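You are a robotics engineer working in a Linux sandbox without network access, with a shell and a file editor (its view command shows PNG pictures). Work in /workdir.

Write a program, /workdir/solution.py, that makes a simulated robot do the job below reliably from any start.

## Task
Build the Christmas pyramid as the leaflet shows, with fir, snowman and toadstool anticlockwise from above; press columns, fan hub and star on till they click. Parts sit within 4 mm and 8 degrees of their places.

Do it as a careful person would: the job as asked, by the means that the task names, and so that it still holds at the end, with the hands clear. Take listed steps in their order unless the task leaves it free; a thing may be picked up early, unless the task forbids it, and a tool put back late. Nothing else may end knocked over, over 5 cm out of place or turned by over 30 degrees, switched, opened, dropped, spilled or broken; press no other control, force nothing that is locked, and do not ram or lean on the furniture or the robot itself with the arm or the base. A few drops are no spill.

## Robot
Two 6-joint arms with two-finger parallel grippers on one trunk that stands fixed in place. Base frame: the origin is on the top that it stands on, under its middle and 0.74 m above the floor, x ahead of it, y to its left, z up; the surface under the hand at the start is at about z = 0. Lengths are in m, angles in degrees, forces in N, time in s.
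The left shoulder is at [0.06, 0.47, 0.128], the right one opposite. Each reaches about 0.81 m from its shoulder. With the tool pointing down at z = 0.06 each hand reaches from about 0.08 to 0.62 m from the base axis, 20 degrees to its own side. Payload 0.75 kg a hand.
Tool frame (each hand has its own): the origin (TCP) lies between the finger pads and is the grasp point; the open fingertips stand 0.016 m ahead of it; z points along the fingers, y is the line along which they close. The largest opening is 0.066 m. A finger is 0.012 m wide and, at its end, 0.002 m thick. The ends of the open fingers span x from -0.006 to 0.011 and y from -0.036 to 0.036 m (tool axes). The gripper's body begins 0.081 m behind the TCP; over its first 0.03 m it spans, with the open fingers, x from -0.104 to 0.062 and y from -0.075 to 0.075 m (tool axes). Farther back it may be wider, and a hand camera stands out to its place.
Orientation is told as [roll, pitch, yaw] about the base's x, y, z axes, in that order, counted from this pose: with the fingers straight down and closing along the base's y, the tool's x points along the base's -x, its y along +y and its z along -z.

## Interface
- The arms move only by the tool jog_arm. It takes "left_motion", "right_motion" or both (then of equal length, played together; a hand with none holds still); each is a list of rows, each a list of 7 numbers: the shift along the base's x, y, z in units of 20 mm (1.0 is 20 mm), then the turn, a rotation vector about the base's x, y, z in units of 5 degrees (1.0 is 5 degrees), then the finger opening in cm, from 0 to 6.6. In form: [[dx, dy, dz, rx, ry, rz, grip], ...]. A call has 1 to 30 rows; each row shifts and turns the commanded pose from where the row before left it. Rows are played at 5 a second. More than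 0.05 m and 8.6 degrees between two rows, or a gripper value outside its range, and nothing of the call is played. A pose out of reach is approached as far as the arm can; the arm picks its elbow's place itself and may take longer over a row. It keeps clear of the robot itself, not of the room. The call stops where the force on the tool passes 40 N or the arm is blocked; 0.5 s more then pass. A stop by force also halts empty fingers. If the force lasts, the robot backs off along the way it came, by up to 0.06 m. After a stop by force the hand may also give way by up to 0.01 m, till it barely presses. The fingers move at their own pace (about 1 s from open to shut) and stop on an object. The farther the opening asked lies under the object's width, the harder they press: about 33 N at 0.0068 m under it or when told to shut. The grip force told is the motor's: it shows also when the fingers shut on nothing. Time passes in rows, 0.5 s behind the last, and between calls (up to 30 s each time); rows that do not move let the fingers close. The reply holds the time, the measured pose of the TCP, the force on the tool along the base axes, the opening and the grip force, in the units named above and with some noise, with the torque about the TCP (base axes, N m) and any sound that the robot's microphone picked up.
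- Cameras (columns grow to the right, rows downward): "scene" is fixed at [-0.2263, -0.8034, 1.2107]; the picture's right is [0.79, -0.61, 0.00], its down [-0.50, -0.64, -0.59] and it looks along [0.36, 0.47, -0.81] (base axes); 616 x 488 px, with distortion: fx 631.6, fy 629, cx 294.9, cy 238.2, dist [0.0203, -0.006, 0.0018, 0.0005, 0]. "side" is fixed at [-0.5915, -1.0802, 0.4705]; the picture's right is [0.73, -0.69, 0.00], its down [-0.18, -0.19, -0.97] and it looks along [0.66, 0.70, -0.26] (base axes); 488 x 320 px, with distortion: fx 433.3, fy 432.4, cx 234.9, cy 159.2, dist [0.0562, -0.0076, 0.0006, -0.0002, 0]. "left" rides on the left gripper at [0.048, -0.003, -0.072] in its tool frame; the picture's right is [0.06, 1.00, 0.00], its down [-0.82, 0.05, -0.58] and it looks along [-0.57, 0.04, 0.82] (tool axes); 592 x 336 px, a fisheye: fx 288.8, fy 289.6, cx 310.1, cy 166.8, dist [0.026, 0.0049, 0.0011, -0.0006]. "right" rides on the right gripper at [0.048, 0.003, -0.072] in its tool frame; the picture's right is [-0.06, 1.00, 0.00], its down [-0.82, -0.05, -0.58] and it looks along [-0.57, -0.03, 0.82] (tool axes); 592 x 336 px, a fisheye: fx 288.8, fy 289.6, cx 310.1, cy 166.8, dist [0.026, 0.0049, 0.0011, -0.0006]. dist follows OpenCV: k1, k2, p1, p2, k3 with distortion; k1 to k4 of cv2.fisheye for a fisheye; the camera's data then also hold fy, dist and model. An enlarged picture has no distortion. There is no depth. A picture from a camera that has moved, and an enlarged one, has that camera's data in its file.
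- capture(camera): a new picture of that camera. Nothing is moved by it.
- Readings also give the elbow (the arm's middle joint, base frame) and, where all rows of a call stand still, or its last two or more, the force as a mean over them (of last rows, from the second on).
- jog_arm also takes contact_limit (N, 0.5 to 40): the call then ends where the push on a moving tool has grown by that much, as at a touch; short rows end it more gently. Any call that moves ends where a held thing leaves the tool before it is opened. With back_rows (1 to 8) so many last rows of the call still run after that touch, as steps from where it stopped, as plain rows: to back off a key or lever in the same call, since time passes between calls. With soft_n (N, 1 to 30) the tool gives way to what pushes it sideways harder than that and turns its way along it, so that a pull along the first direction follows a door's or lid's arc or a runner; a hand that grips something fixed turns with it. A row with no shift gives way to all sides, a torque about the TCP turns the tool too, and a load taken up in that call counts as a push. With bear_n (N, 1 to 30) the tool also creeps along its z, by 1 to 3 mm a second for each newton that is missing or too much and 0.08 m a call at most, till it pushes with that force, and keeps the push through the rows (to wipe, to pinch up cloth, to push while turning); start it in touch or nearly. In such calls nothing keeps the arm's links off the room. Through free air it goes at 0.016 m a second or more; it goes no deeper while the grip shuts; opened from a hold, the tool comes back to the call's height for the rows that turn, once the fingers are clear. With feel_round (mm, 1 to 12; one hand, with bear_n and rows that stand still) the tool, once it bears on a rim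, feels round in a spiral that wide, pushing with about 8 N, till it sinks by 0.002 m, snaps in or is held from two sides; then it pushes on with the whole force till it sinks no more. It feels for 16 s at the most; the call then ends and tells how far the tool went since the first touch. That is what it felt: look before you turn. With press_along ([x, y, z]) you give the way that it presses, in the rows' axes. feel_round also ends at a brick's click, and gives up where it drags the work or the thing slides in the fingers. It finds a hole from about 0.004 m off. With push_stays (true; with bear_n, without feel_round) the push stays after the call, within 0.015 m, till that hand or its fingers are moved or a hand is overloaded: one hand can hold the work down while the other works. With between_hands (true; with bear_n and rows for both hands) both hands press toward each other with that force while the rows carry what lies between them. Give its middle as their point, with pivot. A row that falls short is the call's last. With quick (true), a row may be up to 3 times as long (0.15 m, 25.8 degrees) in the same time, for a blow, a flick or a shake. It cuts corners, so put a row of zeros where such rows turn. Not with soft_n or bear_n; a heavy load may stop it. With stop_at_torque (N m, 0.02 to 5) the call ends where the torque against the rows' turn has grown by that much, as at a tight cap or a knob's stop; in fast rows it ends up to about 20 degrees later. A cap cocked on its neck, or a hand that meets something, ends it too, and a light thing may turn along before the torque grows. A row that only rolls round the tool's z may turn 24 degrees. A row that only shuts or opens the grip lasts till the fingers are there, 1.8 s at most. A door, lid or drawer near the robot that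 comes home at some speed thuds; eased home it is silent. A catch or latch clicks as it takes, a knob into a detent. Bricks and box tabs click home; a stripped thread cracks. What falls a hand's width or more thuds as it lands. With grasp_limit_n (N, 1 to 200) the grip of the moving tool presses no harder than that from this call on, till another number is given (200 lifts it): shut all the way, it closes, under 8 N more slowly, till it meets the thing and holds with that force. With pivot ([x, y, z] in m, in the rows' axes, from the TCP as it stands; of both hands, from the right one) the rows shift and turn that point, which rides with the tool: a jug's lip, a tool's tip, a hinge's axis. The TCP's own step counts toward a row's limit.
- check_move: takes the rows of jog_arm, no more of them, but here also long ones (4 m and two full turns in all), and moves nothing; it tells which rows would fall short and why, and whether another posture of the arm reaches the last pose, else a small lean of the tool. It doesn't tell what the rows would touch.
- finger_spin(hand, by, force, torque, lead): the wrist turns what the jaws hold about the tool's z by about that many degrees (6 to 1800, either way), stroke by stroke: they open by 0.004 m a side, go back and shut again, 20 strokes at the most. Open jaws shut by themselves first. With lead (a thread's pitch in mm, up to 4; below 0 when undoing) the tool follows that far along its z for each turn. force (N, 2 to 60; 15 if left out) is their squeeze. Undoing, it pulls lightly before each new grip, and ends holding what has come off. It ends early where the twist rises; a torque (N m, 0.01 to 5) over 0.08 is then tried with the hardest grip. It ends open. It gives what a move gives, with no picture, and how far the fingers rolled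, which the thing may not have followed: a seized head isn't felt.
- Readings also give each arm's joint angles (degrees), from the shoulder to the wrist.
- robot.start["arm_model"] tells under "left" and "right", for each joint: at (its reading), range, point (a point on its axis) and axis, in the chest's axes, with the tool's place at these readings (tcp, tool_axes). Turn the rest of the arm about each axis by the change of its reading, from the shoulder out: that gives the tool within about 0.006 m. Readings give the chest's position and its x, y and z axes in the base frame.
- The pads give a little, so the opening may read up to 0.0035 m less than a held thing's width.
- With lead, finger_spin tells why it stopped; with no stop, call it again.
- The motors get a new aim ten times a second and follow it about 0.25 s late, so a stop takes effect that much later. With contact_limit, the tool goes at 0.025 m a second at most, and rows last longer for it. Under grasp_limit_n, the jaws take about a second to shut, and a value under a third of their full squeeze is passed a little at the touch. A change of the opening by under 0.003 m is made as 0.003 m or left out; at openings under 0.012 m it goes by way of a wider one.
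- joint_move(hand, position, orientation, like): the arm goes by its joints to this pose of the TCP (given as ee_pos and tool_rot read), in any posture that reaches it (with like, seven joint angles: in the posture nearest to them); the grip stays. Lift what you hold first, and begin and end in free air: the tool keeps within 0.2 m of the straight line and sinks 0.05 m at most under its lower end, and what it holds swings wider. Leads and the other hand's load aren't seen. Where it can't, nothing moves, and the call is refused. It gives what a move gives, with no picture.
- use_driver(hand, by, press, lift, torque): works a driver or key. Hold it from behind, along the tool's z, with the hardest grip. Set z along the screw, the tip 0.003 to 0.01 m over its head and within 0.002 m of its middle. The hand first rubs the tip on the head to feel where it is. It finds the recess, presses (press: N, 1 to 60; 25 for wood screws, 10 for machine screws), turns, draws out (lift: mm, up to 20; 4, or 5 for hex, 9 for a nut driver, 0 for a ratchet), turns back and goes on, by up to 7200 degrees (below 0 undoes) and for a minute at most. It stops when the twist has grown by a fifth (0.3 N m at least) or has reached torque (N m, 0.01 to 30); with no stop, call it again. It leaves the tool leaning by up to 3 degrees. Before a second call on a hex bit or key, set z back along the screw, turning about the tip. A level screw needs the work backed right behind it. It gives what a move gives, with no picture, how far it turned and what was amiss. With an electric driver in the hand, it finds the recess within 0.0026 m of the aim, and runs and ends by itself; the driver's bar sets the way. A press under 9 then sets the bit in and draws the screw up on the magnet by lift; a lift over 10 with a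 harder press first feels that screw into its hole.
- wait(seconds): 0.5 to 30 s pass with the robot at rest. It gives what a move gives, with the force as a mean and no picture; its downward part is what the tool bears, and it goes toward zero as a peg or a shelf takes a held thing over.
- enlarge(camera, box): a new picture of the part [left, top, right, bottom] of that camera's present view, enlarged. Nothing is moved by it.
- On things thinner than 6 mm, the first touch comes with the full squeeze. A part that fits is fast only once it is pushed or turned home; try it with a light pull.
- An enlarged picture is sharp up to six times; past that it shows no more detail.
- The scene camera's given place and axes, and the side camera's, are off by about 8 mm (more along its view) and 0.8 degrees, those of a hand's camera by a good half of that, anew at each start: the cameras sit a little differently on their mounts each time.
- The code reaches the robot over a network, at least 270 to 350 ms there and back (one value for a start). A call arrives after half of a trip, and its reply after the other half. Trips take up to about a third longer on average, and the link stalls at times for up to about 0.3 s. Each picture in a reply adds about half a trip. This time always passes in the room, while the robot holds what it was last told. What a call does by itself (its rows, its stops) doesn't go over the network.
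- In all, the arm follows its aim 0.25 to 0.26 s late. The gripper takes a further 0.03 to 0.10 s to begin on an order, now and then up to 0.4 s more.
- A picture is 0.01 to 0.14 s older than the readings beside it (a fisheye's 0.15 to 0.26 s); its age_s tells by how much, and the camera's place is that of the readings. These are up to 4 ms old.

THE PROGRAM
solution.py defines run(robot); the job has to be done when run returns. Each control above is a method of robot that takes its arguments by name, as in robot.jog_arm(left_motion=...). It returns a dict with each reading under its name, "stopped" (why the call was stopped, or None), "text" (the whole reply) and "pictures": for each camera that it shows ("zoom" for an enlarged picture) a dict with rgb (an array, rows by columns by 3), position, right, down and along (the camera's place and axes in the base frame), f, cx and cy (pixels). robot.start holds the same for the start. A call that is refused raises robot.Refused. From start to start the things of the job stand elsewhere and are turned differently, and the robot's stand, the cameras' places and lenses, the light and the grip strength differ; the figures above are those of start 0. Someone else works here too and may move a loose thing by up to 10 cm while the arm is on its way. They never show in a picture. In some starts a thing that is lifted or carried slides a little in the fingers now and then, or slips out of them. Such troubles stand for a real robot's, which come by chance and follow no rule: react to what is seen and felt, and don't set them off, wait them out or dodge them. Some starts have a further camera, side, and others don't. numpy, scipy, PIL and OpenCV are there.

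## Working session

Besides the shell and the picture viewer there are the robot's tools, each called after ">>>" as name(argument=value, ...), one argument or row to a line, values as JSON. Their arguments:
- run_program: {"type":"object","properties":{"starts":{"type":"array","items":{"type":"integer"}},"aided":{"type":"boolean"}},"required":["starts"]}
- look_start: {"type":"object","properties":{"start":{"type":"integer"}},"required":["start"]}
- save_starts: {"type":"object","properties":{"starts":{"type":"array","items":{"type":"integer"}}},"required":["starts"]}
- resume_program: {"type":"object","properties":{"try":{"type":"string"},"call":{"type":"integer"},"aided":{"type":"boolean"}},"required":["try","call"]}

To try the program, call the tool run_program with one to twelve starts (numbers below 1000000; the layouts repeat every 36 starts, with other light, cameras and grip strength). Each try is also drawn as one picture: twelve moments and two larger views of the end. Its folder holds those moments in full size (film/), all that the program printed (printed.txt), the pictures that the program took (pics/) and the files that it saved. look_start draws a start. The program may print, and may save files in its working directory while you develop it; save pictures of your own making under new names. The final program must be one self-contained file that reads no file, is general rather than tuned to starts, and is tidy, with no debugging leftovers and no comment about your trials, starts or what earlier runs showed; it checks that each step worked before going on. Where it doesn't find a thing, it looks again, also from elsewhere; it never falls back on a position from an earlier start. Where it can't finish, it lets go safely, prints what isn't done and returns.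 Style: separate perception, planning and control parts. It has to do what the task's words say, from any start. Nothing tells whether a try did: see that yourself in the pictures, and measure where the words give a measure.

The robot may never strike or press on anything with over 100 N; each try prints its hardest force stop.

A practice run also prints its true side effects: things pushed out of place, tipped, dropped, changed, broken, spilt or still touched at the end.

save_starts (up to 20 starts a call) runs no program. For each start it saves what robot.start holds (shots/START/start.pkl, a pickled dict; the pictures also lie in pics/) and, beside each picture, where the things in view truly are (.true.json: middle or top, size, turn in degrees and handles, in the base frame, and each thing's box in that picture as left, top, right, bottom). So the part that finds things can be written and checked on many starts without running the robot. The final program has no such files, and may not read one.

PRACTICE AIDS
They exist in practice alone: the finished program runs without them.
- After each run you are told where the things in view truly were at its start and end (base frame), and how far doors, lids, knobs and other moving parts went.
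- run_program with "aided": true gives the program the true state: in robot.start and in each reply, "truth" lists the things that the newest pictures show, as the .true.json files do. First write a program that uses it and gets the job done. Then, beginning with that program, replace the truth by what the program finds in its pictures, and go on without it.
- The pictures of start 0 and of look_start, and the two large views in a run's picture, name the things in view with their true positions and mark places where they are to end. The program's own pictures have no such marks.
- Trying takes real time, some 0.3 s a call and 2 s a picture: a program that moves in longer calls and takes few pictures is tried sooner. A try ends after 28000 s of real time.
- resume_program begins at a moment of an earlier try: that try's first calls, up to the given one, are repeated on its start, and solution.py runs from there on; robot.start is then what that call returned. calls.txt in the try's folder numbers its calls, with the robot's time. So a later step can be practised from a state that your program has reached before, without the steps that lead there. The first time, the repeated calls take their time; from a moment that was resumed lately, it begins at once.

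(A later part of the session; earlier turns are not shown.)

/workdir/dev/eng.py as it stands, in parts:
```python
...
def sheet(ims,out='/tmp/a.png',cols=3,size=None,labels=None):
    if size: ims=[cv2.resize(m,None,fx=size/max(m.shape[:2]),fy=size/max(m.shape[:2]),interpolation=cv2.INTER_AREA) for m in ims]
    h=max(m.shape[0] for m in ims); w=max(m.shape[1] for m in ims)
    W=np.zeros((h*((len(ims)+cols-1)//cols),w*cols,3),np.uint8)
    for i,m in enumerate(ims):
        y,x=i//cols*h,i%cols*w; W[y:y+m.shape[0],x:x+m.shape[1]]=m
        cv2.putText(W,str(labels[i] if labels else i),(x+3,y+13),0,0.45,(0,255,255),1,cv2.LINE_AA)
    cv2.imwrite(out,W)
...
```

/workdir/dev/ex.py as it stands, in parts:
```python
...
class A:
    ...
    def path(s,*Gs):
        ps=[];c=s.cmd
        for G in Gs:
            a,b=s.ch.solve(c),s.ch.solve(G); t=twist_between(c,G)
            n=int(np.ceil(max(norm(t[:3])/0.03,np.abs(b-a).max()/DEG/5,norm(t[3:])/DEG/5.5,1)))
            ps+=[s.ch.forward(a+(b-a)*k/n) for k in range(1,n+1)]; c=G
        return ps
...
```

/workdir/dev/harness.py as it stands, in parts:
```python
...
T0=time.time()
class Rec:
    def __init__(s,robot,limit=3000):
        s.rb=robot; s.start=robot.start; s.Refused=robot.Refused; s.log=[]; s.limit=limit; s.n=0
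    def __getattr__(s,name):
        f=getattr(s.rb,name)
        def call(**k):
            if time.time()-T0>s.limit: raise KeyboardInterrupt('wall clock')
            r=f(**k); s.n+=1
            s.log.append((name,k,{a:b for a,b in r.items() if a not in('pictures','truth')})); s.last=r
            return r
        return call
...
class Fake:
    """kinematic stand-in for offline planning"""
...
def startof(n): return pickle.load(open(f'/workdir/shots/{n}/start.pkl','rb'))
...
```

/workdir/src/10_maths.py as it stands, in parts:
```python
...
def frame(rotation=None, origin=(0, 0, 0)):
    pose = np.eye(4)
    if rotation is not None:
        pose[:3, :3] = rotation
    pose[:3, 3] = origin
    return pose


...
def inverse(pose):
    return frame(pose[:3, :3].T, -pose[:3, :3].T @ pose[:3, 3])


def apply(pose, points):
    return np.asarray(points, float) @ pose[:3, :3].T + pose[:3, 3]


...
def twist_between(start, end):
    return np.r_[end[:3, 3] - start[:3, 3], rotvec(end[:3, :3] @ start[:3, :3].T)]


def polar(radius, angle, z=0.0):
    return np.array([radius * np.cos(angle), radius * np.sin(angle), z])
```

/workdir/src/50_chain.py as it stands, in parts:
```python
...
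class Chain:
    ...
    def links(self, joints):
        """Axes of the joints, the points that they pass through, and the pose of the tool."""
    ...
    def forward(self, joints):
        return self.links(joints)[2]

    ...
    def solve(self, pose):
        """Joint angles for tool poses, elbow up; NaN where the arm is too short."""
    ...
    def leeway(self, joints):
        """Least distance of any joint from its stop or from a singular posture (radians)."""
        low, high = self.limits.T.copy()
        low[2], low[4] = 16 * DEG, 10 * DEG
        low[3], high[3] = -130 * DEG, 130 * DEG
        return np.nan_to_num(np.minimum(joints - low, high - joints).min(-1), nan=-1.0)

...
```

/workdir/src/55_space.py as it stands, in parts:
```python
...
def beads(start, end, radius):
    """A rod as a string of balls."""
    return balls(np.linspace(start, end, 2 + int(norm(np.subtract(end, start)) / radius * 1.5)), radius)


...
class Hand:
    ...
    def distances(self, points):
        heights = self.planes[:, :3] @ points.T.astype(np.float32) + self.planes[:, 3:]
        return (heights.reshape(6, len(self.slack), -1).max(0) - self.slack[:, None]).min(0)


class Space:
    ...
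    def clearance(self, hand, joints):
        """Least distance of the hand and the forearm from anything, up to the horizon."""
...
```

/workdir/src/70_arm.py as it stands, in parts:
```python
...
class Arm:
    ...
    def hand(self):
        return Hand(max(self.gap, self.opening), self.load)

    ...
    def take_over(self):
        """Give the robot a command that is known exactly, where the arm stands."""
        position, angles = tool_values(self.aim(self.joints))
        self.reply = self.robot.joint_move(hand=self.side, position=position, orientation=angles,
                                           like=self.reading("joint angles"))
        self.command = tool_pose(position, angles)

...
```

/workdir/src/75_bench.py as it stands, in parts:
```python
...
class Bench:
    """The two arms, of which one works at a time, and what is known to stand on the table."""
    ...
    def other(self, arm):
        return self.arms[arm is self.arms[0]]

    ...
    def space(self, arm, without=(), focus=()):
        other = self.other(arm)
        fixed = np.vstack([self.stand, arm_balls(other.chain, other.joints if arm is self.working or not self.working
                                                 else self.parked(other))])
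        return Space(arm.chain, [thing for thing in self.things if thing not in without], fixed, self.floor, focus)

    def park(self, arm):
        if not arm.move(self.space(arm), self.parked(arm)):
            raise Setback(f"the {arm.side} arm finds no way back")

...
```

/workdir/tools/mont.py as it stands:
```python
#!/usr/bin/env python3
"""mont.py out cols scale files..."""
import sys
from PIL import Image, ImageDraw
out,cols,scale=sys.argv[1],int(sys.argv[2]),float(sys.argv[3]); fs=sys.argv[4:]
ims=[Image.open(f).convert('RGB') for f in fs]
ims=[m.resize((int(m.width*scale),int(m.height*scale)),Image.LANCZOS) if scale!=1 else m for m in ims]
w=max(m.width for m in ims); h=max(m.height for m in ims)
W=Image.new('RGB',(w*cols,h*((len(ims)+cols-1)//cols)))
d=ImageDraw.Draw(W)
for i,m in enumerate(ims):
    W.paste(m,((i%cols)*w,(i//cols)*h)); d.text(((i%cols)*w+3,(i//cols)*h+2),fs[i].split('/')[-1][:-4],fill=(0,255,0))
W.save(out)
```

>>> run_program(
  starts=[0,1,3],
  aided=true,
)

```text
start 0: the program crashed; ended at 27 s after 13 calls; force stops 0; side effects: none; picture: runs/015_start0/film.png
truly, at the start (base frame, m): round pyramid base middle [0.318, -0.042, 0.023], turned -90.0 degrees; spindle turntable middle [0.136, -0.144, 0.068], turned -100.0 degrees; little fir middle [0.082, -0.054, 0.028], turned 179.0 degrees; little snowman middle [0.164, -0.294, 0.026], turned -10.0 degrees; little toadstool middle [0.2, -0.526, 0.021], turned 90.0 degrees; thin taper middle [0.377, -0.455, 0.04], turned -94.0 degrees; thin taper middle [0.432, -0.459, 0.04], turned -94.0 degrees; thin taper middle [0.487, -0.462, 0.04], turned -94.0 degrees; three-armed yoke middle [0.374, -0.258, 0.006], turned -94.0 degrees; fan vane middle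 [0.237, 0.387, 0.008], turned -71.0 degrees; fan vane middle [0.427, 0.34, 0.03], turned 0.0 degrees; fan vane middle [0.123, 0.239, 0.008], turned 178.0 degrees; fan vane middle [0.429, 0.236, 0.008], turned 69.0 degrees; fan vane middle [0.267, 0.268, 0.008], turned 153.0 degrees; fan vane middle [0.464, 0.425, 0.008], turned 10.0 degrees; turned column middle [0.38, -0.399, 0.078], turned -94.0 degrees
truly, at the end (base frame, m): round pyramid base middle [0.318, -0.042, 0.023], turned -90.0 degrees; spindle turntable middle [0.136, -0.144, 0.068], turned -100.0 degrees; little fir middle [0.082, -0.054, 0.028], turned 179.0 degrees; little snowman middle [0.164, -0.294, 0.026], turned -10.0 degrees; little toadstool middle [0.2, -0.526, 0.021], turned 90.0 degrees; thin taper middle [0.377, -0.455, 0.04], turned -94.0 degrees; thin taper middle [0.432, -0.459, 0.04], turned -94.0 degrees; thin taper middle [0.487, -0.462, 0.04], turned -94.0 degrees; three-armed yoke middle [0.374, -0.258, 0.006], turned -94.0 degrees; fan vane middle [0.237, 0.387, 0.008], turned -71.0 degrees; fan vane middle [0.427, 0.34, 0.03], turned 0.0 degrees; fan vane middle [0.123, 0.239, 0.008], turned 178.0 degrees; fan vane middle [0.429, 0.236, 0.008], turned 69.0 degrees; fan vane middle [0.267, 0.268, 0.008], turned 153.0 degrees; fan vane middle [0.464, 0.425, 0.008], turned 10.0 degrees; turned column middle [0.38, -0.399, 0.078], turned -94.0 degrees
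Traceback (most recent call last):
  File "solution.py", line 5, in run
    try: main(rb,D)
         ~~~~^^^^^^
  File "solution.py", line 18, in main
    D['survey']+=[packview(v) for v in B.survey(a)]
                                       ~~~~~~~~^^^
  File "/workdir/src/75_bench.py", line 64, in survey
    views = [self.view(arm, np.array([x, side * y, 0]), 1.0, (0.37, 0.41, 0.46), slant, 8 * DEG) for x, y in spots]
             ~~~~~~~~~^^^^^^^^^^^^^^^^^^^^^^^^^^^^^^^^^^^^^^^^^^^^^^^^^^^^^^^^^^^^^^^^^^^^^^^^^^
  File "/workdir/src/75_bench.py", line 53, in view
    if arm.move(space, postures[index]):
       ~~~~~~~~^^^^^^^^^^^^^^^^^^^^^^^^
  File "/workdir/src/70_arm.py", line 108, in move
    self.follow(way, 0.028 if self.load else 0.04)
    ~~~~~~~~~~~^^^^^^^^^^^^^^^^^^^^^^^^^^^^^^^^^^^
  File "solution.py", line 12, in follow
    def follow(s,w,pace): f(s,w,pace); D['moves'].append((s.side,s.joints-w[-1],s.tool[:3,3]-s.chain.forward(w[-1])[:3,3],s.chain.solve(s.command),s.chain.solve(s.read_pose),s.reading('ft_force'),s.reading('moment')))
                          ~^^^^^^^^^^
  File "/workdir/src/70_arm.py", line 102, in follow
    self.play(aims + [aims[-1], self.aim(end)])
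    ~~~~~~~~~^^^^^^^^^^^^^^^^^^^^^^^^^^^^^^^^^^
  File "/workdir/src/70_arm.py", line 81, in play
    raise Setback(f"the {self.side} arm was stopped: {self.reply['stopped'] or 'out of reach'}")
eng.Setback: the left arm was stopped: out of reach

start 1: the program crashed; ended at 30 s after 13 calls; force stops 0; side effects: none; picture: runs/015_start1/film.png
truly, at the start (base frame, m): round pyramid base middle [0.294, 0.073, 0.023], turned -96.0 degrees; spindle turntable middle [0.239, -0.14, 0.068], turned 139.0 degrees; little fir middle [0.199, -0.469, 0.028], turned -121.0 degrees; little snowman middle [0.11, -0.195, 0.026], turned 14.0 degrees; little toadstool middle [0.413, -0.432, 0.021], turned 133.0 degrees; thin taper middle [0.36, -0.343, 0.04], turned -90.0 degrees; thin taper middle [0.415, -0.343, 0.04], turned -90.0 degrees; thin taper middle [0.47, -0.343, 0.04], turned -90.0 degrees; three-armed yoke middle [0.439, -0.16, 0.006], turned -92.0 degrees; fan vane middle [0.32, 0.504, 0.008], turned -97.0 degrees; fan vane middle [0.524, 0.356, 0.008], turned -3.0 degrees; fan vane middle [0.219, 0.431, 0.008], turned -86.0 degrees; fan vane middle [0.461, 0.198, 0.008], turned -118.0 degrees; fan vane middle [0.318, 0.365, 0.008], turned 124.0 degrees; fan vane middle [0.484, 0.519, 0.008], turned -133.0 degrees; turned column middle [0.36, -0.287, 0.078], turned -90.0 degrees
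truly, at the end (base frame, m): round pyramid base middle [0.294, 0.073, 0.023], turned -96.0 degrees; spindle turntable middle [0.239, -0.14, 0.068], turned 139.0 degrees; little fir middle [0.199, -0.469, 0.028], turned -121.0 degrees; little snowman middle [0.11, -0.195, 0.026], turned 14.0 degrees; little toadstool middle [0.413, -0.432, 0.021], turned 133.0 degrees; thin taper middle [0.36, -0.343, 0.04], turned -90.0 degrees; thin taper middle [0.415, -0.343, 0.04], turned -90.0 degrees; thin taper middle [0.47, -0.343, 0.04], turned -90.0 degrees; three-armed yoke middle [0.439, -0.16, 0.006], turned -92.0 degrees; fan vane middle [0.32, 0.504, 0.008], turned -97.0 degrees; fan vane middle [0.524, 0.356, 0.008], turned -3.0 degrees; fan vane middle [0.219, 0.431, 0.008], turned -86.0 degrees; fan vane middle [0.461, 0.198, 0.008], turned -118.0 degrees; fan vane middle [0.318, 0.365, 0.008], turned 124.0 degrees; fan vane middle [0.484, 0.519, 0.008], turned -133.0 degrees; turned column middle [0.36, -0.287, 0.078], turned -90.0 degrees
Traceback (most recent call last):
  File "solution.py", line 5, in run
    try: main(rb,D)
         ~~~~^^^^^^
  File "solution.py", line 18, in main
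    D['survey']+=[packview(v) for v in B.survey(a)]
                                       ~~~~~~~~^^^
  File "/workdir/src/75_bench.py", line 64, in survey
    views = [self.view(arm, np.array([x, side * y, 0]), 1.0, (0.37, 0.41, 0.46), slant, 8 * DEG) for x, y in spots]
             ~~~~~~~~~^^^^^^^^^^^^^^^^^^^^^^^^^^^^^^^^^^^^^^^^^^^^^^^^^^^^^^^^^^^^^^^^^^^^^^^^^^
  File "/workdir/src/75_bench.py", line 53, in view
    if arm.move(space, postures[index]):
       ~~~~~~~~^^^^^^^^^^^^^^^^^^^^^^^^
  File "/workdir/src/70_arm.py", line 108, in move
    self.follow(way, 0.028 if self.load else 0.04)
    ~~~~~~~~~~~^^^^^^^^^^^^^^^^^^^^^^^^^^^^^^^^^^^
  File "solution.py", line 12, in follow
    def follow(s,w,pace): f(s,w,pace); D['moves'].append((s.side,s.joints-w[-1],s.tool[:3,3]-s.chain.forward(w[-1])[:3,3],s.chain.solve(s.command),s.chain.solve(s.read_pose),s.reading('ft_force'),s.reading('moment')))
                          ~^^^^^^^^^^
  File "/workdir/src/70_arm.py", line 102, in follow
    self.play(aims + [aims[-1], self.aim(end)])
    ~~~~~~~~~^^^^^^^^^^^^^^^^^^^^^^^^^^^^^^^^^^
  File "/workdir/src/70_arm.py", line 81, in play
    raise Setback(f"the {self.side} arm was stopped: {self.reply['stopped'] or 'out of reach'}")
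eng.Setback: the left arm was stopped: out of reach

start 3: the program crashed; ended at 53 s after 23 calls; force stops 0; side effects: none; picture: runs/015_start3/film.png
truly, at the start (base frame, m): round pyramid base middle [0.346, 0.015, 0.023], turned -89.0 degrees; spindle turntable middle [0.118, -0.126, 0.068], turned -20.0 degrees; little fir middle [0.33, -0.229, 0.028], turned -27.0 degrees; little snowman middle [0.267, -0.147, 0.026], turned -151.0 degrees; little toadstool middle [0.307, -0.365, 0.021], turned 85.0 degrees; thin taper middle [0.383, -0.448, 0.04], turned -75.0 degrees; thin taper middle [0.436, -0.434, 0.04], turned -75.0 degrees; thin taper middle [0.49, -0.42, 0.04], turned -75.0 degrees; three-armed yoke middle [0.448, -0.198, 0.006], turned -86.0 degrees; fan vane middle [0.353, 0.39, 0.03], turned 180.0 degrees; fan vane middle [0.515, 0.356, 0.008], turned 17.0 degrees; fan vane middle [0.449, 0.492, 0.008], turned 11.0 degrees; fan vane middle [0.319, 0.277, 0.008], turned 63.0 degrees; fan vane middle [0.452, 0.224, 0.025], turned 29.0 degrees; fan vane middle [0.254, 0.408, 0.008], turned 52.0 degrees; turned column middle [0.369, -0.394, 0.078], turned -75.0 degrees
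truly, at the end (base frame, m): round pyramid base middle [0.346, 0.015, 0.023], turned -89.0 degrees; spindle turntable middle [0.118, -0.126, 0.068], turned -20.0 degrees; little fir middle [0.33, -0.229, 0.028], turned -27.0 degrees; little snowman middle [0.267, -0.147, 0.026], turned -151.0 degrees; little toadstool middle [0.307, -0.365, 0.021], turned 85.0 degrees; thin taper middle [0.383, -0.448, 0.04], turned -75.0 degrees; thin taper middle [0.436, -0.434, 0.04], turned -75.0 degrees; thin taper middle [0.49, -0.42, 0.04], turned -75.0 degrees; three-armed yoke middle [0.448, -0.198, 0.006], turned -86.0 degrees; fan vane middle [0.353, 0.39, 0.03], turned 180.0 degrees; fan vane middle [0.515, 0.356, 0.008], turned 17.0 degrees; fan vane middle [0.449, 0.492, 0.008], turned 11.0 degrees; fan vane middle [0.319, 0.277, 0.008], turned 63.0 degrees; fan vane middle [0.452, 0.224, 0.025], turned 29.0 degrees; fan vane middle [0.254, 0.408, 0.008], turned 52.0 degrees; turned column middle [0.369, -0.394, 0.078], turned -75.0 degrees
Traceback (most recent call last):
  File "solution.py", line 5, in run
    try: main(rb,D)
         ~~~~^^^^^^
  File "solution.py", line 19, in main
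    a.calibration.restart(base); B.calibrate(a,None,3,(.36,.42)); e1=a.calibration.errors.copy()
                                 ~~~~~~~~~~~^^^^^^^^^^^^^^^^^^^^
  File "/workdir/src/75_bench.py", line 81, in calibrate
    view = self.view(arm, guess[:3, 3] + EZ * 0.02, 0.25 + 0.1 / (1 + len(calibration.sightings)), distances,
  File "/workdir/src/75_bench.py", line 53, in view
    if arm.move(space, postures[index]):
       ~~~~~~~~^^^^^^^^^^^^^^^^^^^^^^^^
  File "/workdir/src/70_arm.py", line 108, in move
    self.follow(way, 0.028 if self.load else 0.04)
    ~~~~~~~~~~~^^^^^^^^^^^^^^^^^^^^^^^^^^^^^^^^^^^
  File "solution.py", line 12, in follow
    def follow(s,w,pace): f(s,w,pace); D['moves'].append((s.side,s.joints-w[-1],s.tool[:3,3]-s.chain.forward(w[-1])[:3,3],s.chain.solve(s.command),s.chain.solve(s.read_pose),s.reading('ft_force'),s.reading('moment')))
                          ~^^^^^^^^^^
  File "/workdir/src/70_arm.py", line 102, in follow
    self.play(aims + [aims[-1], self.aim(end)])
    ~~~~~~~~~^^^^^^^^^^^^^^^^^^^^^^^^^^^^^^^^^^
  File "/workdir/src/70_arm.py", line 81, in play
    raise Setback(f"the {self.side} arm was stopped: {self.reply['stopped'] or 'out of reach'}")
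eng.Setback: the left arm was stopped: out of reach
```

```bash
cd /workdir/dev; python - <<'E' 2>&1 | tail -60
from harness import *
for n in (0,1,3):
    D=pickle.load(open(f'/workdir/runs/015_start{n}/log.pkl','rb'))
    name,k,r=D['log'][-1]; print(r['text'][:900].split('time_s')[0],[l for l in r['text'].split('\n') if 'reach' in l or 'joint an' in l], len(k['left_motion']))
    print([r['left_joint angles'] for _,_,r in D['log'] if 'left_joint angles' in r][-3:])
    print(np.round([np.r_[m[1]/DEG,m[2]*1e3] for m in D['moves']],2))
E
```

```text
 ['left_joint angles: [76.9, 15.4, 0.0, 53.2, 9.1, 99.4, 143.1]', "left hand out of reach, approached as far as the arm can: row 11 (row 11: the arm would meet the robot's body; short by 0.013 m and 3.0 degrees)", 'right_joint angles: [-0.1, -25.2, 0.0, 99.9, -0.1, 95.3, 0.0]'] 14
[[15.7, 11.8, 0.0, 60.5, 19.4, 86.9, 137.9], [45.9, 23.3, 0.0, 43.1, 6.5, 86.3, 166.8], [76.9, 15.4, 0.0, 53.2, 9.1, 99.4, 143.1]]
[[-0.2   0.12 -0.01  0.05 -0.11 -0.29  0.8  -0.7  -0.4 ]
 [-0.05  0.1   0.05 -0.11 -0.26  0.04  1.1  -0.6  -0.6 ]
 [-0.01  0.02 -0.06 -0.    0.11  0.27 -0.25 -0.02  0.27]
 [-0.07 -0.1  -0.02  0.04 -0.04 -0.1  -0.16 -0.4   0.91]
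 [-0.03 -0.66  0.84 -0.2  -0.27  0.22 -2.84 -0.09  0.81]
 [-0.21  0.01 -0.13  0.18 -0.02 -0.03 -0.84 -1.09  0.71]]
 ['left_joint angles: [76.7, 16.1, 0.0, 52.5, 9.1, 99.3, 143.9]', "left hand out of reach, approached as far as the arm can: row 11 (row 11: the arm would meet the robot's body; short by 0.018 m and 4.0 degrees)", 'right_joint angles: [-0.1, -25.3, 0.0, 99.8, 0.1, 95.5, -0.2]'] 14
[[16.0, 12.8, 0.0, 58.8, 19.3, 87.5, 138.6], [45.7, 23.4, 0.0, 42.4, 6.5, 86.4, 166.6], [76.7, 16.1, 0.0, 52.5, 9.1, 99.3, 143.9]]
[[ 0.39  0.05 -0.35 -0.2   0.1  -0.03  0.5   1.    1.7 ]
 [-0.03  0.01  0.04  0.12  0.05 -0.12 -0.2   0.3  -0.3 ]
 [ 0.23 -0.16  0.15  0.11  0.01  0.45 -0.64  0.86 -0.4 ]
 [ 0.11 -0.48  0.87 -0.17 -0.23  0.15 -2.37 -0.22 -1.39]
 [-0.17 -0.07 -0.22 -0.1   0.1  -0.15 -0.96 -1.57  1.91]
 [-0.02 -0.57  0.52  0.12 -0.4   0.32 -0.66  1.03  2.61]]
 ['left_joint angles: [76.6, 9.8, 0.0, 63.7, -25.5, 90.6, -108.5]', "left hand out of reach, approached as far as the arm can: row 15 (row 15: the arm would meet the robot's body; short by 0.005 m and 8.0 degrees)", 'right_joint angles: [0.1, -25.4, 0.0, 99.8, -0.1, 95.3, 0.1]'] 25
[[35.9, 1.4, 0.0, 77.3, 34.0, 76.2, 124.8], [65.5, 18.1, 0.0, 46.1, -14.4, 115.4, -31.5], [76.6, 9.8, 0.0, 63.7, -25.5, 90.6, -108.5]]
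[[-0.07  0.19 -0.24  0.03  0.05 -0.16  0.9  -0.2   0.5 ]
 [ 0.12 -0.03  0.01 -0.04 -0.18  0.22  0.5   0.4   0.2 ]
 [-0.05 -0.1  -0.06 -0.02 -0.13 -0.    0.16 -0.22  0.57]
 [ 0.   -0.03 -0.07  0.    0.1  -0.03 -0.32 -0.04  0.57]
 [-0.04 -0.16  0.03 -0.14  0.24 -0.07 -1.62 -0.32  0.97]
 [-0.01 -0.09 -0.02 -0.09  0.23  0.01 -1.16  0.24  0.73]
 [ 0.05 -0.28  0.42  0.26 -0.31  0.07  0.68  0.82 -0.53]
 [ 0.11 -0.09 -0.13 -0.    0.17  0.15  0.21  0.67  0.97]
 [-0.09 -0.17  0.32  0.13 -0.24 -0.02 -0.39  0.14 -0.73]
 [-0.11 -0.04  0.03 -0.01  0.03  0.14 -0.92 -0.45  0.07]
 [ 0.05 -0.29  0.32  0.03 -0.11  0.04  0.04  1.18  0.67]]
```

```bash
cd /workdir; ls shots/*/pics/*side.png | head -20; python tools/mont.py /tmp/a.png 3 1.0 $(ls shots/*/pics/*side.png | head -6)
```

```text
shots/0/pics/000_side.png
shots/1/pics/000_side.png
shots/10/pics/000_side.png
shots/11/pics/000_side.png
shots/12/pics/000_side.png
shots/13/pics/000_side.png
shots/14/pics/000_side.png
shots/15/pics/000_side.png
shots/16/pics/000_side.png
shots/17/pics/000_side.png
shots/18/pics/000_side.png
shots/19/pics/000_side.png
shots/2/pics/000_side.png
shots/3/pics/000_side.png
shots/4/pics/000_side.png
shots/5/pics/000_side.png
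shots/6/pics/000_side.png
shots/7/pics/000_side.png
shots/8/pics/000_side.png
shots/9/pics/000_side.png
```

View /tmp/a.png

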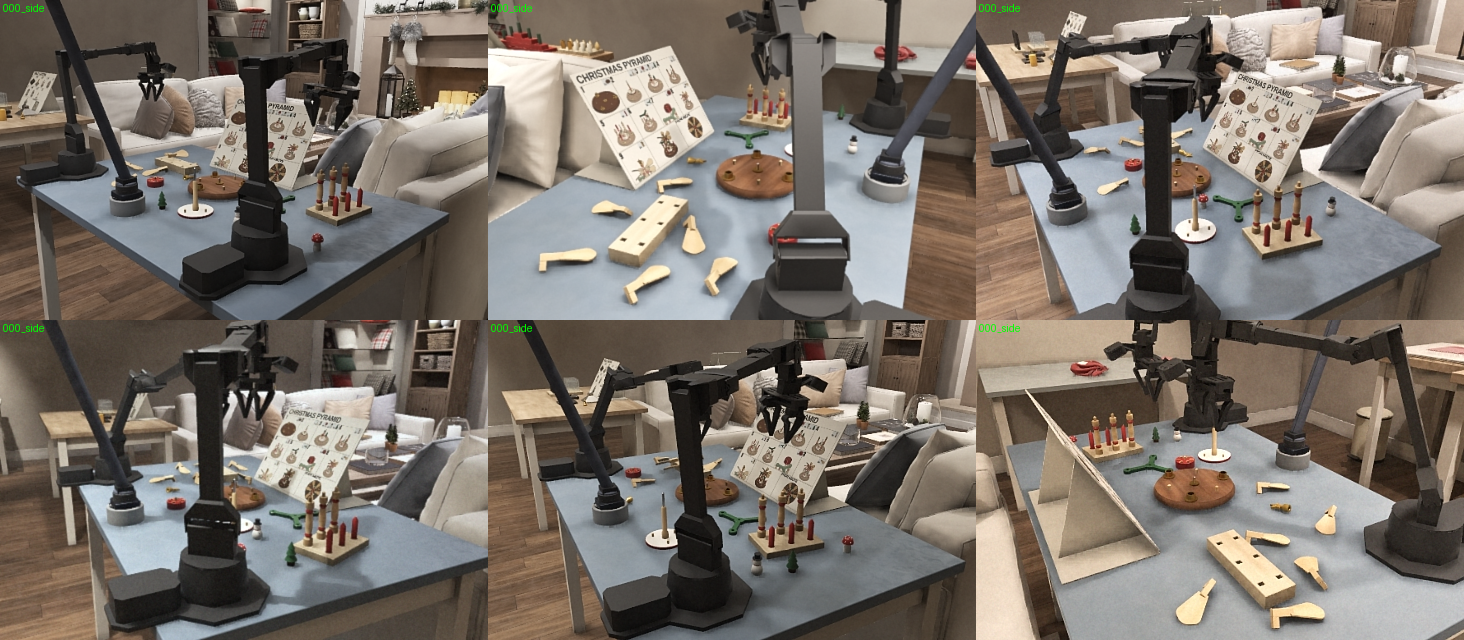

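```bash
cd /workdir; cat > solution.py <<'E'
import sys; sys.path.insert(0,'/workdir/dev')
from harness import *
def run(robot):
    rb=Rec(robot,500); D=dict(p=[])
    try: main(rb,D)
    finally: D['log']=rb.log; pickle.dump(D,open('log.pkl','wb'))
def main(rb,D):
    B=Bench(rb)
    for a in B.arms: a.take_over(); B.park(a)
    a=B.arms[1]; rng=np.random.default_rng(0); k=0
    while k<420:
        P=rng.uniform([-.02,-.2,.02],[.3,.08,.42]) if k<260 else rng.uniform([.02,-.62,.01],[.3,-.25,.14]); R=rot(polar(rng.uniform(0,45)*DEG,rng.uniform(0,7)))@rot(EZ*rng.uniform(0,7))@TOOL_DOWN
        G=frame(R,P); q=a.chain.solve(G)
        if a.chain.leeway(q)<10*DEG: continue
        c=B.space(a).clearance(a.hand,q)
        if c<-.005 or (k>=260 and c>.045): continue
        qs=np.linspace(a.joints,q,7); qs[1:6,1]-=np.array([10,15,15,15,10])*DEG; Gs=[a.command]+[a.chain.forward(x) for x in qs[1:]]
        rows=[np.r_[t[:3]/.02,t[3:]/DEG/5,6.6].tolist() for t in [twist_between(x,y) for x,y in zip(Gs,Gs[1:])]]
        try: r=rb.check_move(right_motion=rows)
        except rb.Refused as e: print(e); k+=1; continue
        D['p'].append((q,c,r['text'],Gs)); k+=1
        if k<4: print(r['text'][:400])
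E
```

```text
(no output)
```

>>> run_program(
  starts=[0],
)

```text
start 0: the simulator could not run this start; take another
```

```bash
cd /workdir; ls runs/016*; cat runs/016*/printed.txt | head -30; wc -l runs/016*/calls.txt
```

```text
pics
printed.txt
solution.py
every row is in reach
every row is in reach
every row is in reachwc: 'runs/016*/calls.txt': No such file or directory
```

```bash
cd /workdir; python - <<'E'
s=open('dev/harness.py').read()
s=s.replace("class Rec:\n","""import signal,threading
def guard(limit):
    def boom(*a): raise KeyboardInterrupt('wall clock')
    signal.signal(signal.SIGALRM,boom); signal.alarm(int(limit))
    t=threading.Timer(limit+45,lambda: os._exit(3)); t.daemon=True; t.start()
class Rec:
""").replace("s.limit=limit; s.n=0","s.limit=limit; s.n=0; guard(limit)")
open('dev/harness.py','w').write(s)
s=open('solution.py').read()
s=s.replace("    while k<420:\n","    B.floor=0; sp=B.space(a); hand=a.hand\n    for _ in range(3000):\n        if k>=420: break\n").replace("B.space(a).clearance(a.hand,q)","sp.clearance(hand,q)").replace("Rec(robot,500)","Rec(robot,240)")
open('solution.py','w').write(s)
E
rm -rf runs/016_start0; cd dev; timeout 20 python - <<'E'
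from harness import *
guard(2)
try:
    while True: pass
except KeyboardInterrupt as e: print('guard works',e)
E
```

```text
guard works wall clock
```

>>> run_program(
  starts=[0],
)

```text
start 0: the program ran to its end; ended at 147 s after 424 calls; force stops 0; side effects: none; picture: runs/017_start0/film.png
truly, at the start (base frame, m): round pyramid base middle [0.318, -0.042, 0.023], turned -90.0 degrees; spindle turntable middle [0.136, -0.144, 0.068], turned -100.0 degrees; little fir middle [0.082, -0.054, 0.028], turned 179.0 degrees; little snowman middle [0.164, -0.294, 0.026], turned -10.0 degrees; little toadstool middle [0.2, -0.526, 0.021], turned 90.0 degrees; thin taper middle [0.377, -0.455, 0.04], turned -94.0 degrees; thin taper middle [0.432, -0.459, 0.04], turned -94.0 degrees; thin taper middle [0.487, -0.462, 0.04], turned -94.0 degrees; three-armed yoke middle [0.374, -0.258, 0.006], turned -94.0 degrees; fan vane middle [0.237, 0.387, 0.008], turned -71.0 degrees; fan vane middle [0.427, 0.34, 0.03], turned 0.0 degrees; fan vane middle [0.123, 0.239, 0.008], turned 178.0 degrees; fan vane middle [0.429, 0.236, 0.008], turned 69.0 degrees; fan vane middle [0.267, 0.268, 0.008], turned 153.0 degrees; fan vane middle [0.464, 0.425, 0.008], turned 10.0 degrees; turned column middle [0.38, -0.399, 0.078], turned -94.0 degrees
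truly, at the end (base frame, m): round pyramid base middle [0.318, -0.042, 0.023], turned -90.0 degrees; spindle turntable middle [0.136, -0.144, 0.068], turned -100.0 degrees; little fir middle [0.082, -0.054, 0.028], turned 179.0 degrees; little snowman middle [0.164, -0.294, 0.026], turned -10.0 degrees; little toadstool middle [0.2, -0.526, 0.021], turned 90.0 degrees; thin taper middle [0.377, -0.455, 0.04], turned -94.0 degrees; thin taper middle [0.432, -0.459, 0.04], turned -94.0 degrees; thin taper middle [0.487, -0.462, 0.04], turned -94.0 degrees; three-armed yoke middle [0.374, -0.258, 0.006], turned -94.0 degrees; fan vane middle [0.237, 0.387, 0.008], turned -71.0 degrees; fan vane middle [0.427, 0.34, 0.03], turned 0.0 degrees; fan vane middle [0.123, 0.239, 0.008], turned 178.0 degrees; fan vane middle [0.429, 0.236, 0.008], turned 69.0 degrees; fan vane middle [0.267, 0.268, 0.008], turned 153.0 degrees; fan vane middle [0.464, 0.425, 0.008], turned 10.0 degrees; turned column middle [0.38, -0.399, 0.078], turned -94.0 degrees
every row is in reach
right hand would fall short: row 6 (row 6: the arm would meet the robot's body; short by 0.086 m and 4.0 degrees; no clear posture reaches the last pose from here; it does with the tool turned by [-2.0, 12.0, 8.0] degrees about the base axes)
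every row is in reach
```

```bash
cd /workdir/dev; cat > k1.py <<'E'
from harness import *
import re
D=pickle.load(open('/workdir/runs/017_start0/log.pkl','rb'))
B=Bench(Fake(startof(0))); a=B.arms[1]; ch=a.chain; hand=a.hand
P=D['p']; bad=np.array(['row 6' in p[2] and 'body' in p[2] for p in P]); other=np.array([('body' not in p[2]) and 'every' not in p[2] for p in P]); early=np.array([bool(re.search(r'row [1-5]',p[2])) for p in P])
print(bad[:260].mean(),bad[260:].mean(),other.sum(),early.sum())
E
timeout 100 python - <<'E'
from k1 import *
import matplotlib; 
E
timeout 100 python - <<'E'
from k1 import *
# voxel carving: points inside the hand/forearm in OK poses are free
g=np.mgrid[-.2:.3:.01,-.2:.2:.01,0:.7:.01]; X=g.reshape(3,-1).T; free=np.zeros(len(X),bool); 
def inside(q,pad):
    _,pt,T=ch.links(q); d=hand.distances(apply(inverse(T),X)); f=beads(pt[2],pt[3],.03); return (d<pad)|(cdist(X,f[:,:3]).min(1)<.025+pad)
for p,b,o,e in zip(P[:260],bad,other,early):
    if 'every' in p[2]: free|=inside(p[0],0)
F=free.reshape(g.shape[1:]); ims=[]
for z in range(2,66,6): ims.append(cv2.resize(np.dstack([F[:,:,z-1:z+2].any(2)*200]*3).astype(np.uint8)[::-1,::-1],None,fx=6,fy=6,interpolation=0)); cv2.circle(ims[-1],(19*6+3,29*6+3),4,(0,0,255),-1)
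sheet(ims,cols=6,labels=list(range(2,66,6)))
for p,b in list(zip(P,bad))[:260]:
    if b and p[1]>.03: _,pt,T=ch.links(p[0]); print(T[:3,3],pt[3],round(p[1],3),re.findall(r'short by (\S+)',p[2]))
print('own',sorted([round(p[1]*1e3) for p,b in zip(P[260:],bad[260:]) if b]))
E
```

```text
0.27307692307692305 0.20625 0 54
0.27307692307692305 0.20625 0 54
[0.174 0.004 0.237] [ 0.102 -0.108  0.386] 0.05 ['0.086']
[ 0.2   -0.091  0.074] [0.146 0.001 0.243] 0.038 ['0.034']
[ 0.096 -0.083  0.237] [ 0.101 -0.066  0.436] 0.05 ['0.077']
[0.054 0.01  0.277] [ 0.113 -0.081  0.446] 0.039 ['0.064']
[ 0.035 -0.036  0.403] [ 0.094 -0.125  0.572] 0.05 ['0.078']
[ 0.149 -0.137  0.331] [ 0.128 -0.12   0.529] 0.05 ['0.019']
[ 0.043 -0.022  0.336] [ 0.133 -0.043  0.513] 0.05 ['0.043']
[0.121 0.017 0.22 ] [0.146 0.03  0.418] 0.05 ['0.046']
[ 0.029 -0.144  0.193] [ 0.105 -0.16   0.377] 0.05 ['0.047']
[ 0.078 -0.135  0.28 ] [ 0.068 -0.175  0.476] 0.05 ['0.089']
[0.164 0.023 0.153] [0.129 0.009 0.349] 0.04 ['0.069']
[ 0.16  -0.033  0.363] [ 0.127 -0.096  0.55 ] 0.05 ['0.039']
[0.061 0.031 0.278] [0.087 0.01  0.475] 0.043 ['0.125']
[ 0.181 -0.13   0.104] [ 0.15  -0.041  0.28 ] 0.05 ['0.016']
[0.097 0.036 0.222] [0.097 0.049 0.421] 0.043 ['0.116']
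[ 0.138 -0.012  0.168] [ 0.141 -0.018  0.368] 0.038 ['0.038']
[ 0.172 -0.159  0.166] [ 0.155 -0.035  0.322] 0.05 ['0.008']
[0.125 0.021 0.388] [ 0.046 -0.082  0.54 ] 0.05 ['0.162']
[ 0.134 -0.145  0.128] [ 0.129 -0.141  0.328] 0.05 ['0.014']
[ 0.089 -0.196  0.393] [ 0.07  -0.243  0.586] 0.05 ['0.07']
[ 0.213 -0.127  0.217] [ 0.099 -0.147  0.38 ] 0.05 ['0.059']
[ 0.154 -0.016  0.165] [ 0.125 -0.021  0.363] 0.05 ['0.066']
[0.163 0.017 0.361] [ 0.061 -0.055  0.517] 0.05 ['0.146']
[0.166 0.028 0.076] [0.165 0.04  0.275] 0.036 ['0.022']
[ 0.156 -0.192  0.103] [ 0.122 -0.133  0.29 ] 0.05 ['0.026']
[0.13  0.072 0.249] [0.168 0.023 0.438] 0.05 ['0.012']
[ 0.15  -0.069  0.318] [ 0.083 -0.05   0.505] 0.05 ['0.103']
[ 0.122 -0.16   0.182] [ 0.075 -0.088  0.362] 0.05 ['0.085']
[ 0.058 -0.136  0.271] [ 0.077 -0.137  0.47 ] 0.05 ['0.086']
[ 0.13  -0.099  0.23 ] [ 0.131 -0.103  0.429] 0.05 ['0.024']
[ 0.056 -0.166  0.332] [ 0.09  -0.178  0.529] 0.05 ['0.053']
[ 0.174 -0.052  0.403] [ 0.07  -0.108  0.564] 0.05 ['0.116']
[ 0.124 -0.077  0.112] [ 0.09  -0.178  0.281] 0.038 ['0.077']
[ 0.158 -0.141  0.188] [ 0.058 -0.09   0.353] 0.035 ['0.102']
[ 0.104 -0.086  0.19 ] [ 0.062 -0.115  0.384] 0.038 ['0.116']
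[ 0.147 -0.001  0.227] [ 0.161 -0.022  0.425] 0.05 ['0.006']
[ 0.087 -0.019  0.33 ] [ 0.1   -0.037  0.529] 0.05 ['0.092']
[ 0.074 -0.174  0.166] [ 0.099 -0.298  0.32 ] 0.05 ['0.004']
[0.126 0.008 0.231] [0.114 0.003 0.43 ] 0.05 ['0.088']
[ 0.163 -0.104  0.323] [ 0.126 -0.169  0.508] 0.05 ['0.007']
[ 0.081 -0.128  0.178] [ 0.107 -0.101  0.375] 0.05 ['0.052']
[ 0.196 -0.133  0.265] [ 0.152 -0.066  0.448] 0.05 ['0.005']
[ 0.039 -0.112  0.183] [ 0.143 -0.054  0.343] 0.031 ['0.02']
[ 0.131 -0.146  0.196] [ 0.128 -0.147  0.396] 0.05 ['0.015']
[0.152 0.028 0.176] [ 0.131 -0.04   0.362] 0.05 ['0.056']
[ 0.119 -0.147  0.24 ] [ 0.087 -0.136  0.437] 0.05 ['0.07']
[ 0.102 -0.05   0.321] [ 0.123 -0.119  0.507] 0.05 ['0.037']
[ 0.081 -0.156  0.175] [ 0.087 -0.155  0.374] 0.05 ['0.065']
own [-4, -4, -4, -4, -4, -3, -3, -2, -2, -1, 0, 0, 1, 1, 6, 6, 8, 9, 11, 12, 13, 16, 16, 17, 18, 19, 21, 25, 42, 42, 44, 44, 45]Traceback (most recent call last):
  File "<stdin>", line 2, in <module>
ModuleNotFoundError: No module named 'matplotlib'
```

View /tmp/a.png

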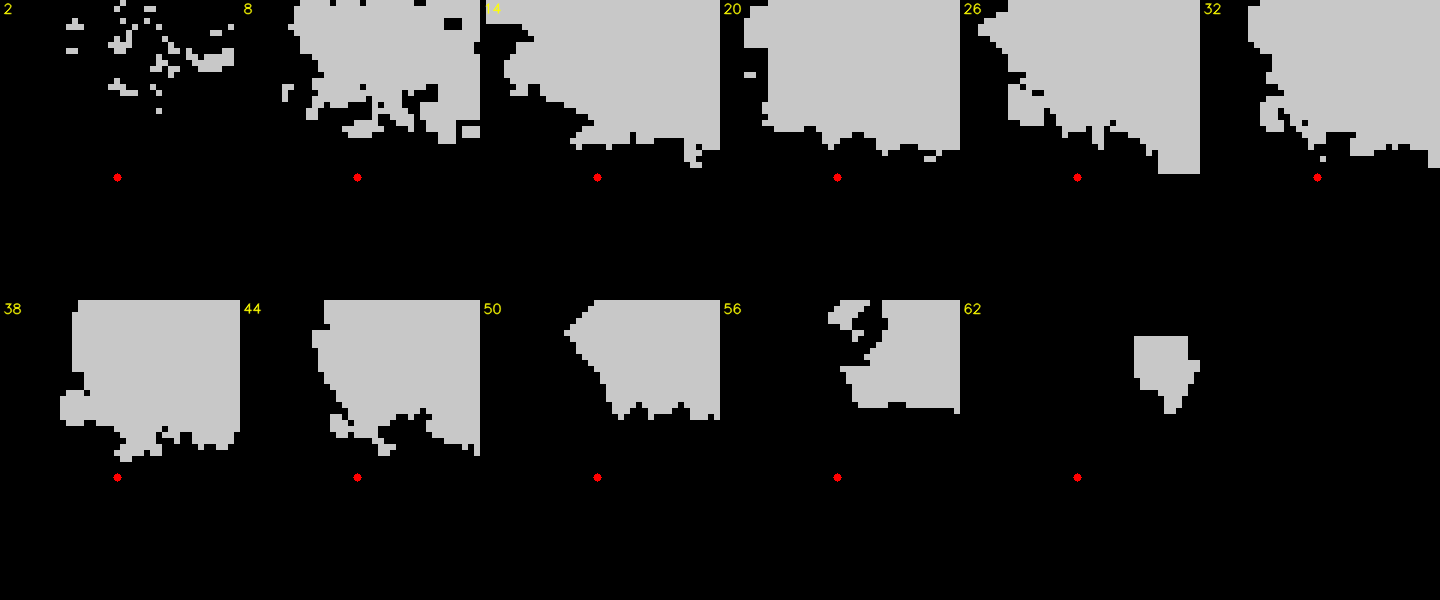

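```bash
cd /workdir/dev; timeout 200 python - <<'E'
from k1 import *
from scipy.optimize import differential_evolution as de
def pts(q):
    _,pt,T=ch.links(q); return np.array([pt[3]+(T[:3,3]-pt[3])*s for s in np.linspace(0,1,11)]+[pt[2]+(pt[3]-pt[2])*s for s in (0,.25,.5,.75)])
sel=[i for i,p in enumerate(P[:260]) if bad[i] or 'every' in p[2]]; Q=np.array([pts(P[i][0]) for i in sel]); y=bad[sel]
def dist(x):
    d=np.hypot(np.maximum(Q[...,0]-x[0],0),np.maximum(np.abs(Q[...,1])-x[1],0))
    r=np.r_[np.interp(np.arange(11),[0,4,7,10],x[2:6]),[x[6]]*4]; return (d-r).min(1)
def loss(x): return np.log1p(np.exp(np.clip(dist(x)*np.where(y,1,-1)/.004,-30,30))).sum()
r=de(loss,[(-.1,.15),(0,.2)]+[(-.05,.25)]*5,seed=0,maxiter=120,popsize=10); d=dist(r.x); print(r.x,r.fun,((d<0)!=y).sum(),len(y)); print(np.sort(d[y])[-8:],np.sort(d[~y])[:8])
sel=[i for i in range(260,420) if bad[i] or 'every' in P[i][2]]; Q=np.array([pts(P[i][0]) for i in sel]); y=bad[sel]; d0=dist(r.x); print('trunk explains',(y&(d0<0)).sum(),y.sum())
rad=np.hypot(Q[...,0]-.06,Q[...,1]+.47)
for k in np.argsort(rad[:,:11].min(1))[:70]: print(int(y[k]),'rad w/mid/tcp',rad[k,[0,5,10]],'z',Q[k,[0,10],2],'c',round(P[sel[k]][1],3),'elbow',round(P[sel[k]][0][2]/DEG),round(d0[k],2))
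E
```

```text
0.27307692307692305 0.20625 0 54
[-0.055  0.199  0.092  0.149  0.023  0.037  0.174] 14.01397543295333 3 221
[-0.004 -0.003 -0.003 -0.002 -0.001 -0.001  0.     0.003] [-0.003  0.     0.001  0.002  0.003  0.003  0.003  0.004]
trunk explains 8 33
1 rad w/mid/tcp [0.19  0.129 0.075] z [0.259 0.106] c 0.001 elbow 146 0.08
1 rad w/mid/tcp [0.19  0.137 0.083] z [0.236 0.068] c -0.004 elbow 149 0.08
0 rad w/mid/tcp [0.214 0.151 0.093] z [0.279 0.129] c -0.002 elbow 140 0.12
0 rad w/mid/tcp [0.1   0.143 0.191] z [0.246 0.077] c 0.006 elbow 162 0.0
0 rad w/mid/tcp [0.217 0.154 0.1  ] z [0.255 0.114] c 0.003 elbow 142 0.04
1 rad w/mid/tcp [0.119 0.108 0.103] z [0.311 0.118] c -0.004 elbow 149 0.07
0 rad w/mid/tcp [0.108 0.147 0.186] z [0.286 0.102] c 0.006 elbow 154 0.04
1 rad w/mid/tcp [0.135 0.122 0.109] z [0.29  0.092] c -0.001 elbow 150 0.1
0 rad w/mid/tcp [0.142 0.124 0.11 ] z [0.326 0.134] c 0.008 elbow 144 -0.03
1 rad w/mid/tcp [0.247 0.181 0.115] z [0.216 0.066] c 0.018 elbow 140 0.06
0 rad w/mid/tcp [0.133 0.124 0.116] z [0.329 0.131] c 0.001 elbow 144 -0.03
0 rad w/mid/tcp [0.167 0.129 0.12 ] z [0.278 0.131] c 0.007 elbow 148 0.04
1 rad w/mid/tcp [0.12  0.132 0.145] z [0.327 0.129] c 0.006 elbow 146 -0.05
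1 rad w/mid/tcp [0.121 0.135 0.167] z [0.196 0.029] c -0.004 elbow 165 0.05
1 rad w/mid/tcp [0.22  0.171 0.122] z [0.254 0.081] c 0.016 elbow 142 -0.01
0 rad w/mid/tcp [0.229 0.171 0.124] z [0.223 0.077] c 0.01 elbow 143 0.13
1 rad w/mid/tcp [0.232 0.177 0.124] z [0.288 0.122] c 0.019 elbow 136 0.09
0 rad w/mid/tcp [0.124 0.14  0.155] z [0.291 0.094] c -0.001 elbow 152 0.06
0 rad w/mid/tcp [0.126 0.169 0.218] z [0.295 0.128] c 0.038 elbow 151 0.11
0 rad w/mid/tcp [0.126 0.183 0.243] z [0.238 0.085] c 0.035 elbow 159 0.02
1 rad w/mid/tcp [0.23  0.177 0.126] z [0.212 0.047] c -0.0 elbow 144 0.14
0 rad w/mid/tcp [0.127 0.148 0.17 ] z [0.315 0.121] c 0.031 elbow 147 0.04
1 rad w/mid/tcp [0.176 0.152 0.132] z [0.317 0.128] c 0.021 elbow 141 0.03
0 rad w/mid/tcp [0.132 0.16  0.188] z [0.307 0.115] c 0.001 elbow 148 0.12
0 rad w/mid/tcp [0.212 0.17  0.133] z [0.289 0.114] c 0.019 elbow 139 0.08
0 rad w/mid/tcp [0.134 0.163 0.196] z [0.257 0.076] c 0.012 elbow 155 0.12
0 rad w/mid/tcp [0.23  0.182 0.135] z [0.261 0.087] c 0.029 elbow 139 0.11
0 rad w/mid/tcp [0.135 0.136 0.139] z [0.311 0.114] c -0.004 elbow 147 0.12
1 rad w/mid/tcp [0.208 0.166 0.137] z [0.247 0.083] c 0.013 elbow 145 0.09
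1 rad w/mid/tcp [0.228 0.183 0.137] z [0.217 0.039] c 0.008 elbow 144 0.14
0 rad w/mid/tcp [0.137 0.178 0.219] z [0.279 0.098] c 0.006 elbow 152 0.02
0 rad w/mid/tcp [0.215 0.173 0.138] z [0.282 0.111] c 0.018 elbow 139 0.08
1 rad w/mid/tcp [0.223 0.18  0.138] z [0.207 0.027] c -0.003 elbow 145 0.12
0 rad w/mid/tcp [0.138 0.175 0.211] z [0.269 0.083] c 0.017 elbow 153 0.1
0 rad w/mid/tcp [0.14  0.186 0.234] z [0.297 0.125] c 0.042 elbow 149 0.12
1 rad w/mid/tcp [0.21  0.173 0.14 ] z [0.219 0.038] c 0.006 elbow 147 0.03
0 rad w/mid/tcp [0.148 0.143 0.154] z [0.288 0.113] c 0.007 elbow 149 0.12
0 rad w/mid/tcp [0.143 0.174 0.217] z [0.27  0.109] c 0.014 elbow 152 0.12
0 rad w/mid/tcp [0.164 0.151 0.144] z [0.299 0.111] c 0.008 elbow 145 0.08
1 rad w/mid/tcp [0.157 0.145 0.162] z [0.177 0.028] c -0.004 elbow 160 0.12
0 rad w/mid/tcp [0.149 0.161 0.18 ] z [0.234 0.048] c 0.017 elbow 156 0.04
0 rad w/mid/tcp [0.183 0.166 0.149] z [0.316 0.119] c 0.036 elbow 140 0.11
0 rad w/mid/tcp [0.186 0.167 0.149] z [0.314 0.119] c 0.027 elbow 140 0.03
1 rad w/mid/tcp [0.202 0.168 0.149] z [0.183 0.021] c 0.001 elbow 151 0.12
1 rad w/mid/tcp [0.176 0.153 0.154] z [0.232 0.075] c 0.009 elbow 152 0.02
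0 rad w/mid/tcp [0.151 0.158 0.182] z [0.253 0.086] c 0.006 elbow 153 0.05
0 rad w/mid/tcp [0.152 0.156 0.175] z [0.291 0.119] c 0.037 elbow 148 -0.0
1 rad w/mid/tcp [0.157 0.154 0.153] z [0.236 0.039] c -0.003 elbow 155 0.07
1 rad w/mid/tcp [0.177 0.155 0.157] z [0.224 0.069] c 0.012 elbow 152 0.09
1 rad w/mid/tcp [0.284 0.218 0.153] z [0.177 0.029] c -0.002 elbow 134 0.22
0 rad w/mid/tcp [0.29  0.222 0.153] z [0.201 0.057] c 0.025 elbow 132 0.2
0 rad w/mid/tcp [0.154 0.191 0.23 ] z [0.214 0.03 ] c 0.011 elbow 157 0.08
1 rad w/mid/tcp [0.245 0.198 0.154] z [0.309 0.137] c 0.025 elbow 131 -0.01
0 rad w/mid/tcp [0.294 0.224 0.154] z [0.184 0.042] c 0.005 elbow 132 0.17
1 rad w/mid/tcp [0.163 0.159 0.155] z [0.229 0.03 ] c 0.011 elbow 154 0.12
0 rad w/mid/tcp [0.285 0.219 0.155] z [0.212 0.066] c 0.03 elbow 133 0.19
0 rad w/mid/tcp [0.233 0.193 0.156] z [0.21  0.029] c 0.002 elbow 143 0.15
0 rad w/mid/tcp [0.156 0.161 0.177] z [0.296 0.117] c 0.029 elbow 147 0.08
0 rad w/mid/tcp [0.237 0.193 0.156] z [0.192 0.027] c -0.001 elbow 143 0.16
1 rad w/mid/tcp [0.156 0.159 0.162] z [0.252 0.054] c 0.016 elbow 153 0.12
0 rad w/mid/tcp [0.191 0.172 0.157] z [0.219 0.029] c 0.003 elbow 150 0.1
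0 rad w/mid/tcp [0.161 0.194 0.232] z [0.26  0.085] c 0.03 elbow 151 0.11
0 rad w/mid/tcp [0.161 0.171 0.182] z [0.211 0.013] c -0.005 elbow 157 0.07
0 rad w/mid/tcp [0.161 0.162 0.162] z [0.275 0.076] c 0.028 elbow 149 0.09
0 rad w/mid/tcp [0.228 0.194 0.162] z [0.262 0.074] c 0.024 elbow 140 0.1
1 rad w/mid/tcp [0.263 0.212 0.162] z [0.274 0.104] c 0.042 elbow 132 -0.02
0 rad w/mid/tcp [0.27  0.217 0.163] z [0.202 0.035] c 0.009 elbow 136 0.19
0 rad w/mid/tcp [0.165 0.182 0.202] z [0.286 0.095] c 0.018 elbow 147 0.1
0 rad w/mid/tcp [0.165 0.195 0.226] z [0.275 0.088] c 0.019 elbow 148 0.07
1 rad w/mid/tcp [0.166 0.184 0.204] z [0.216 0.021] c -0.002 elbow 155 0.11
```

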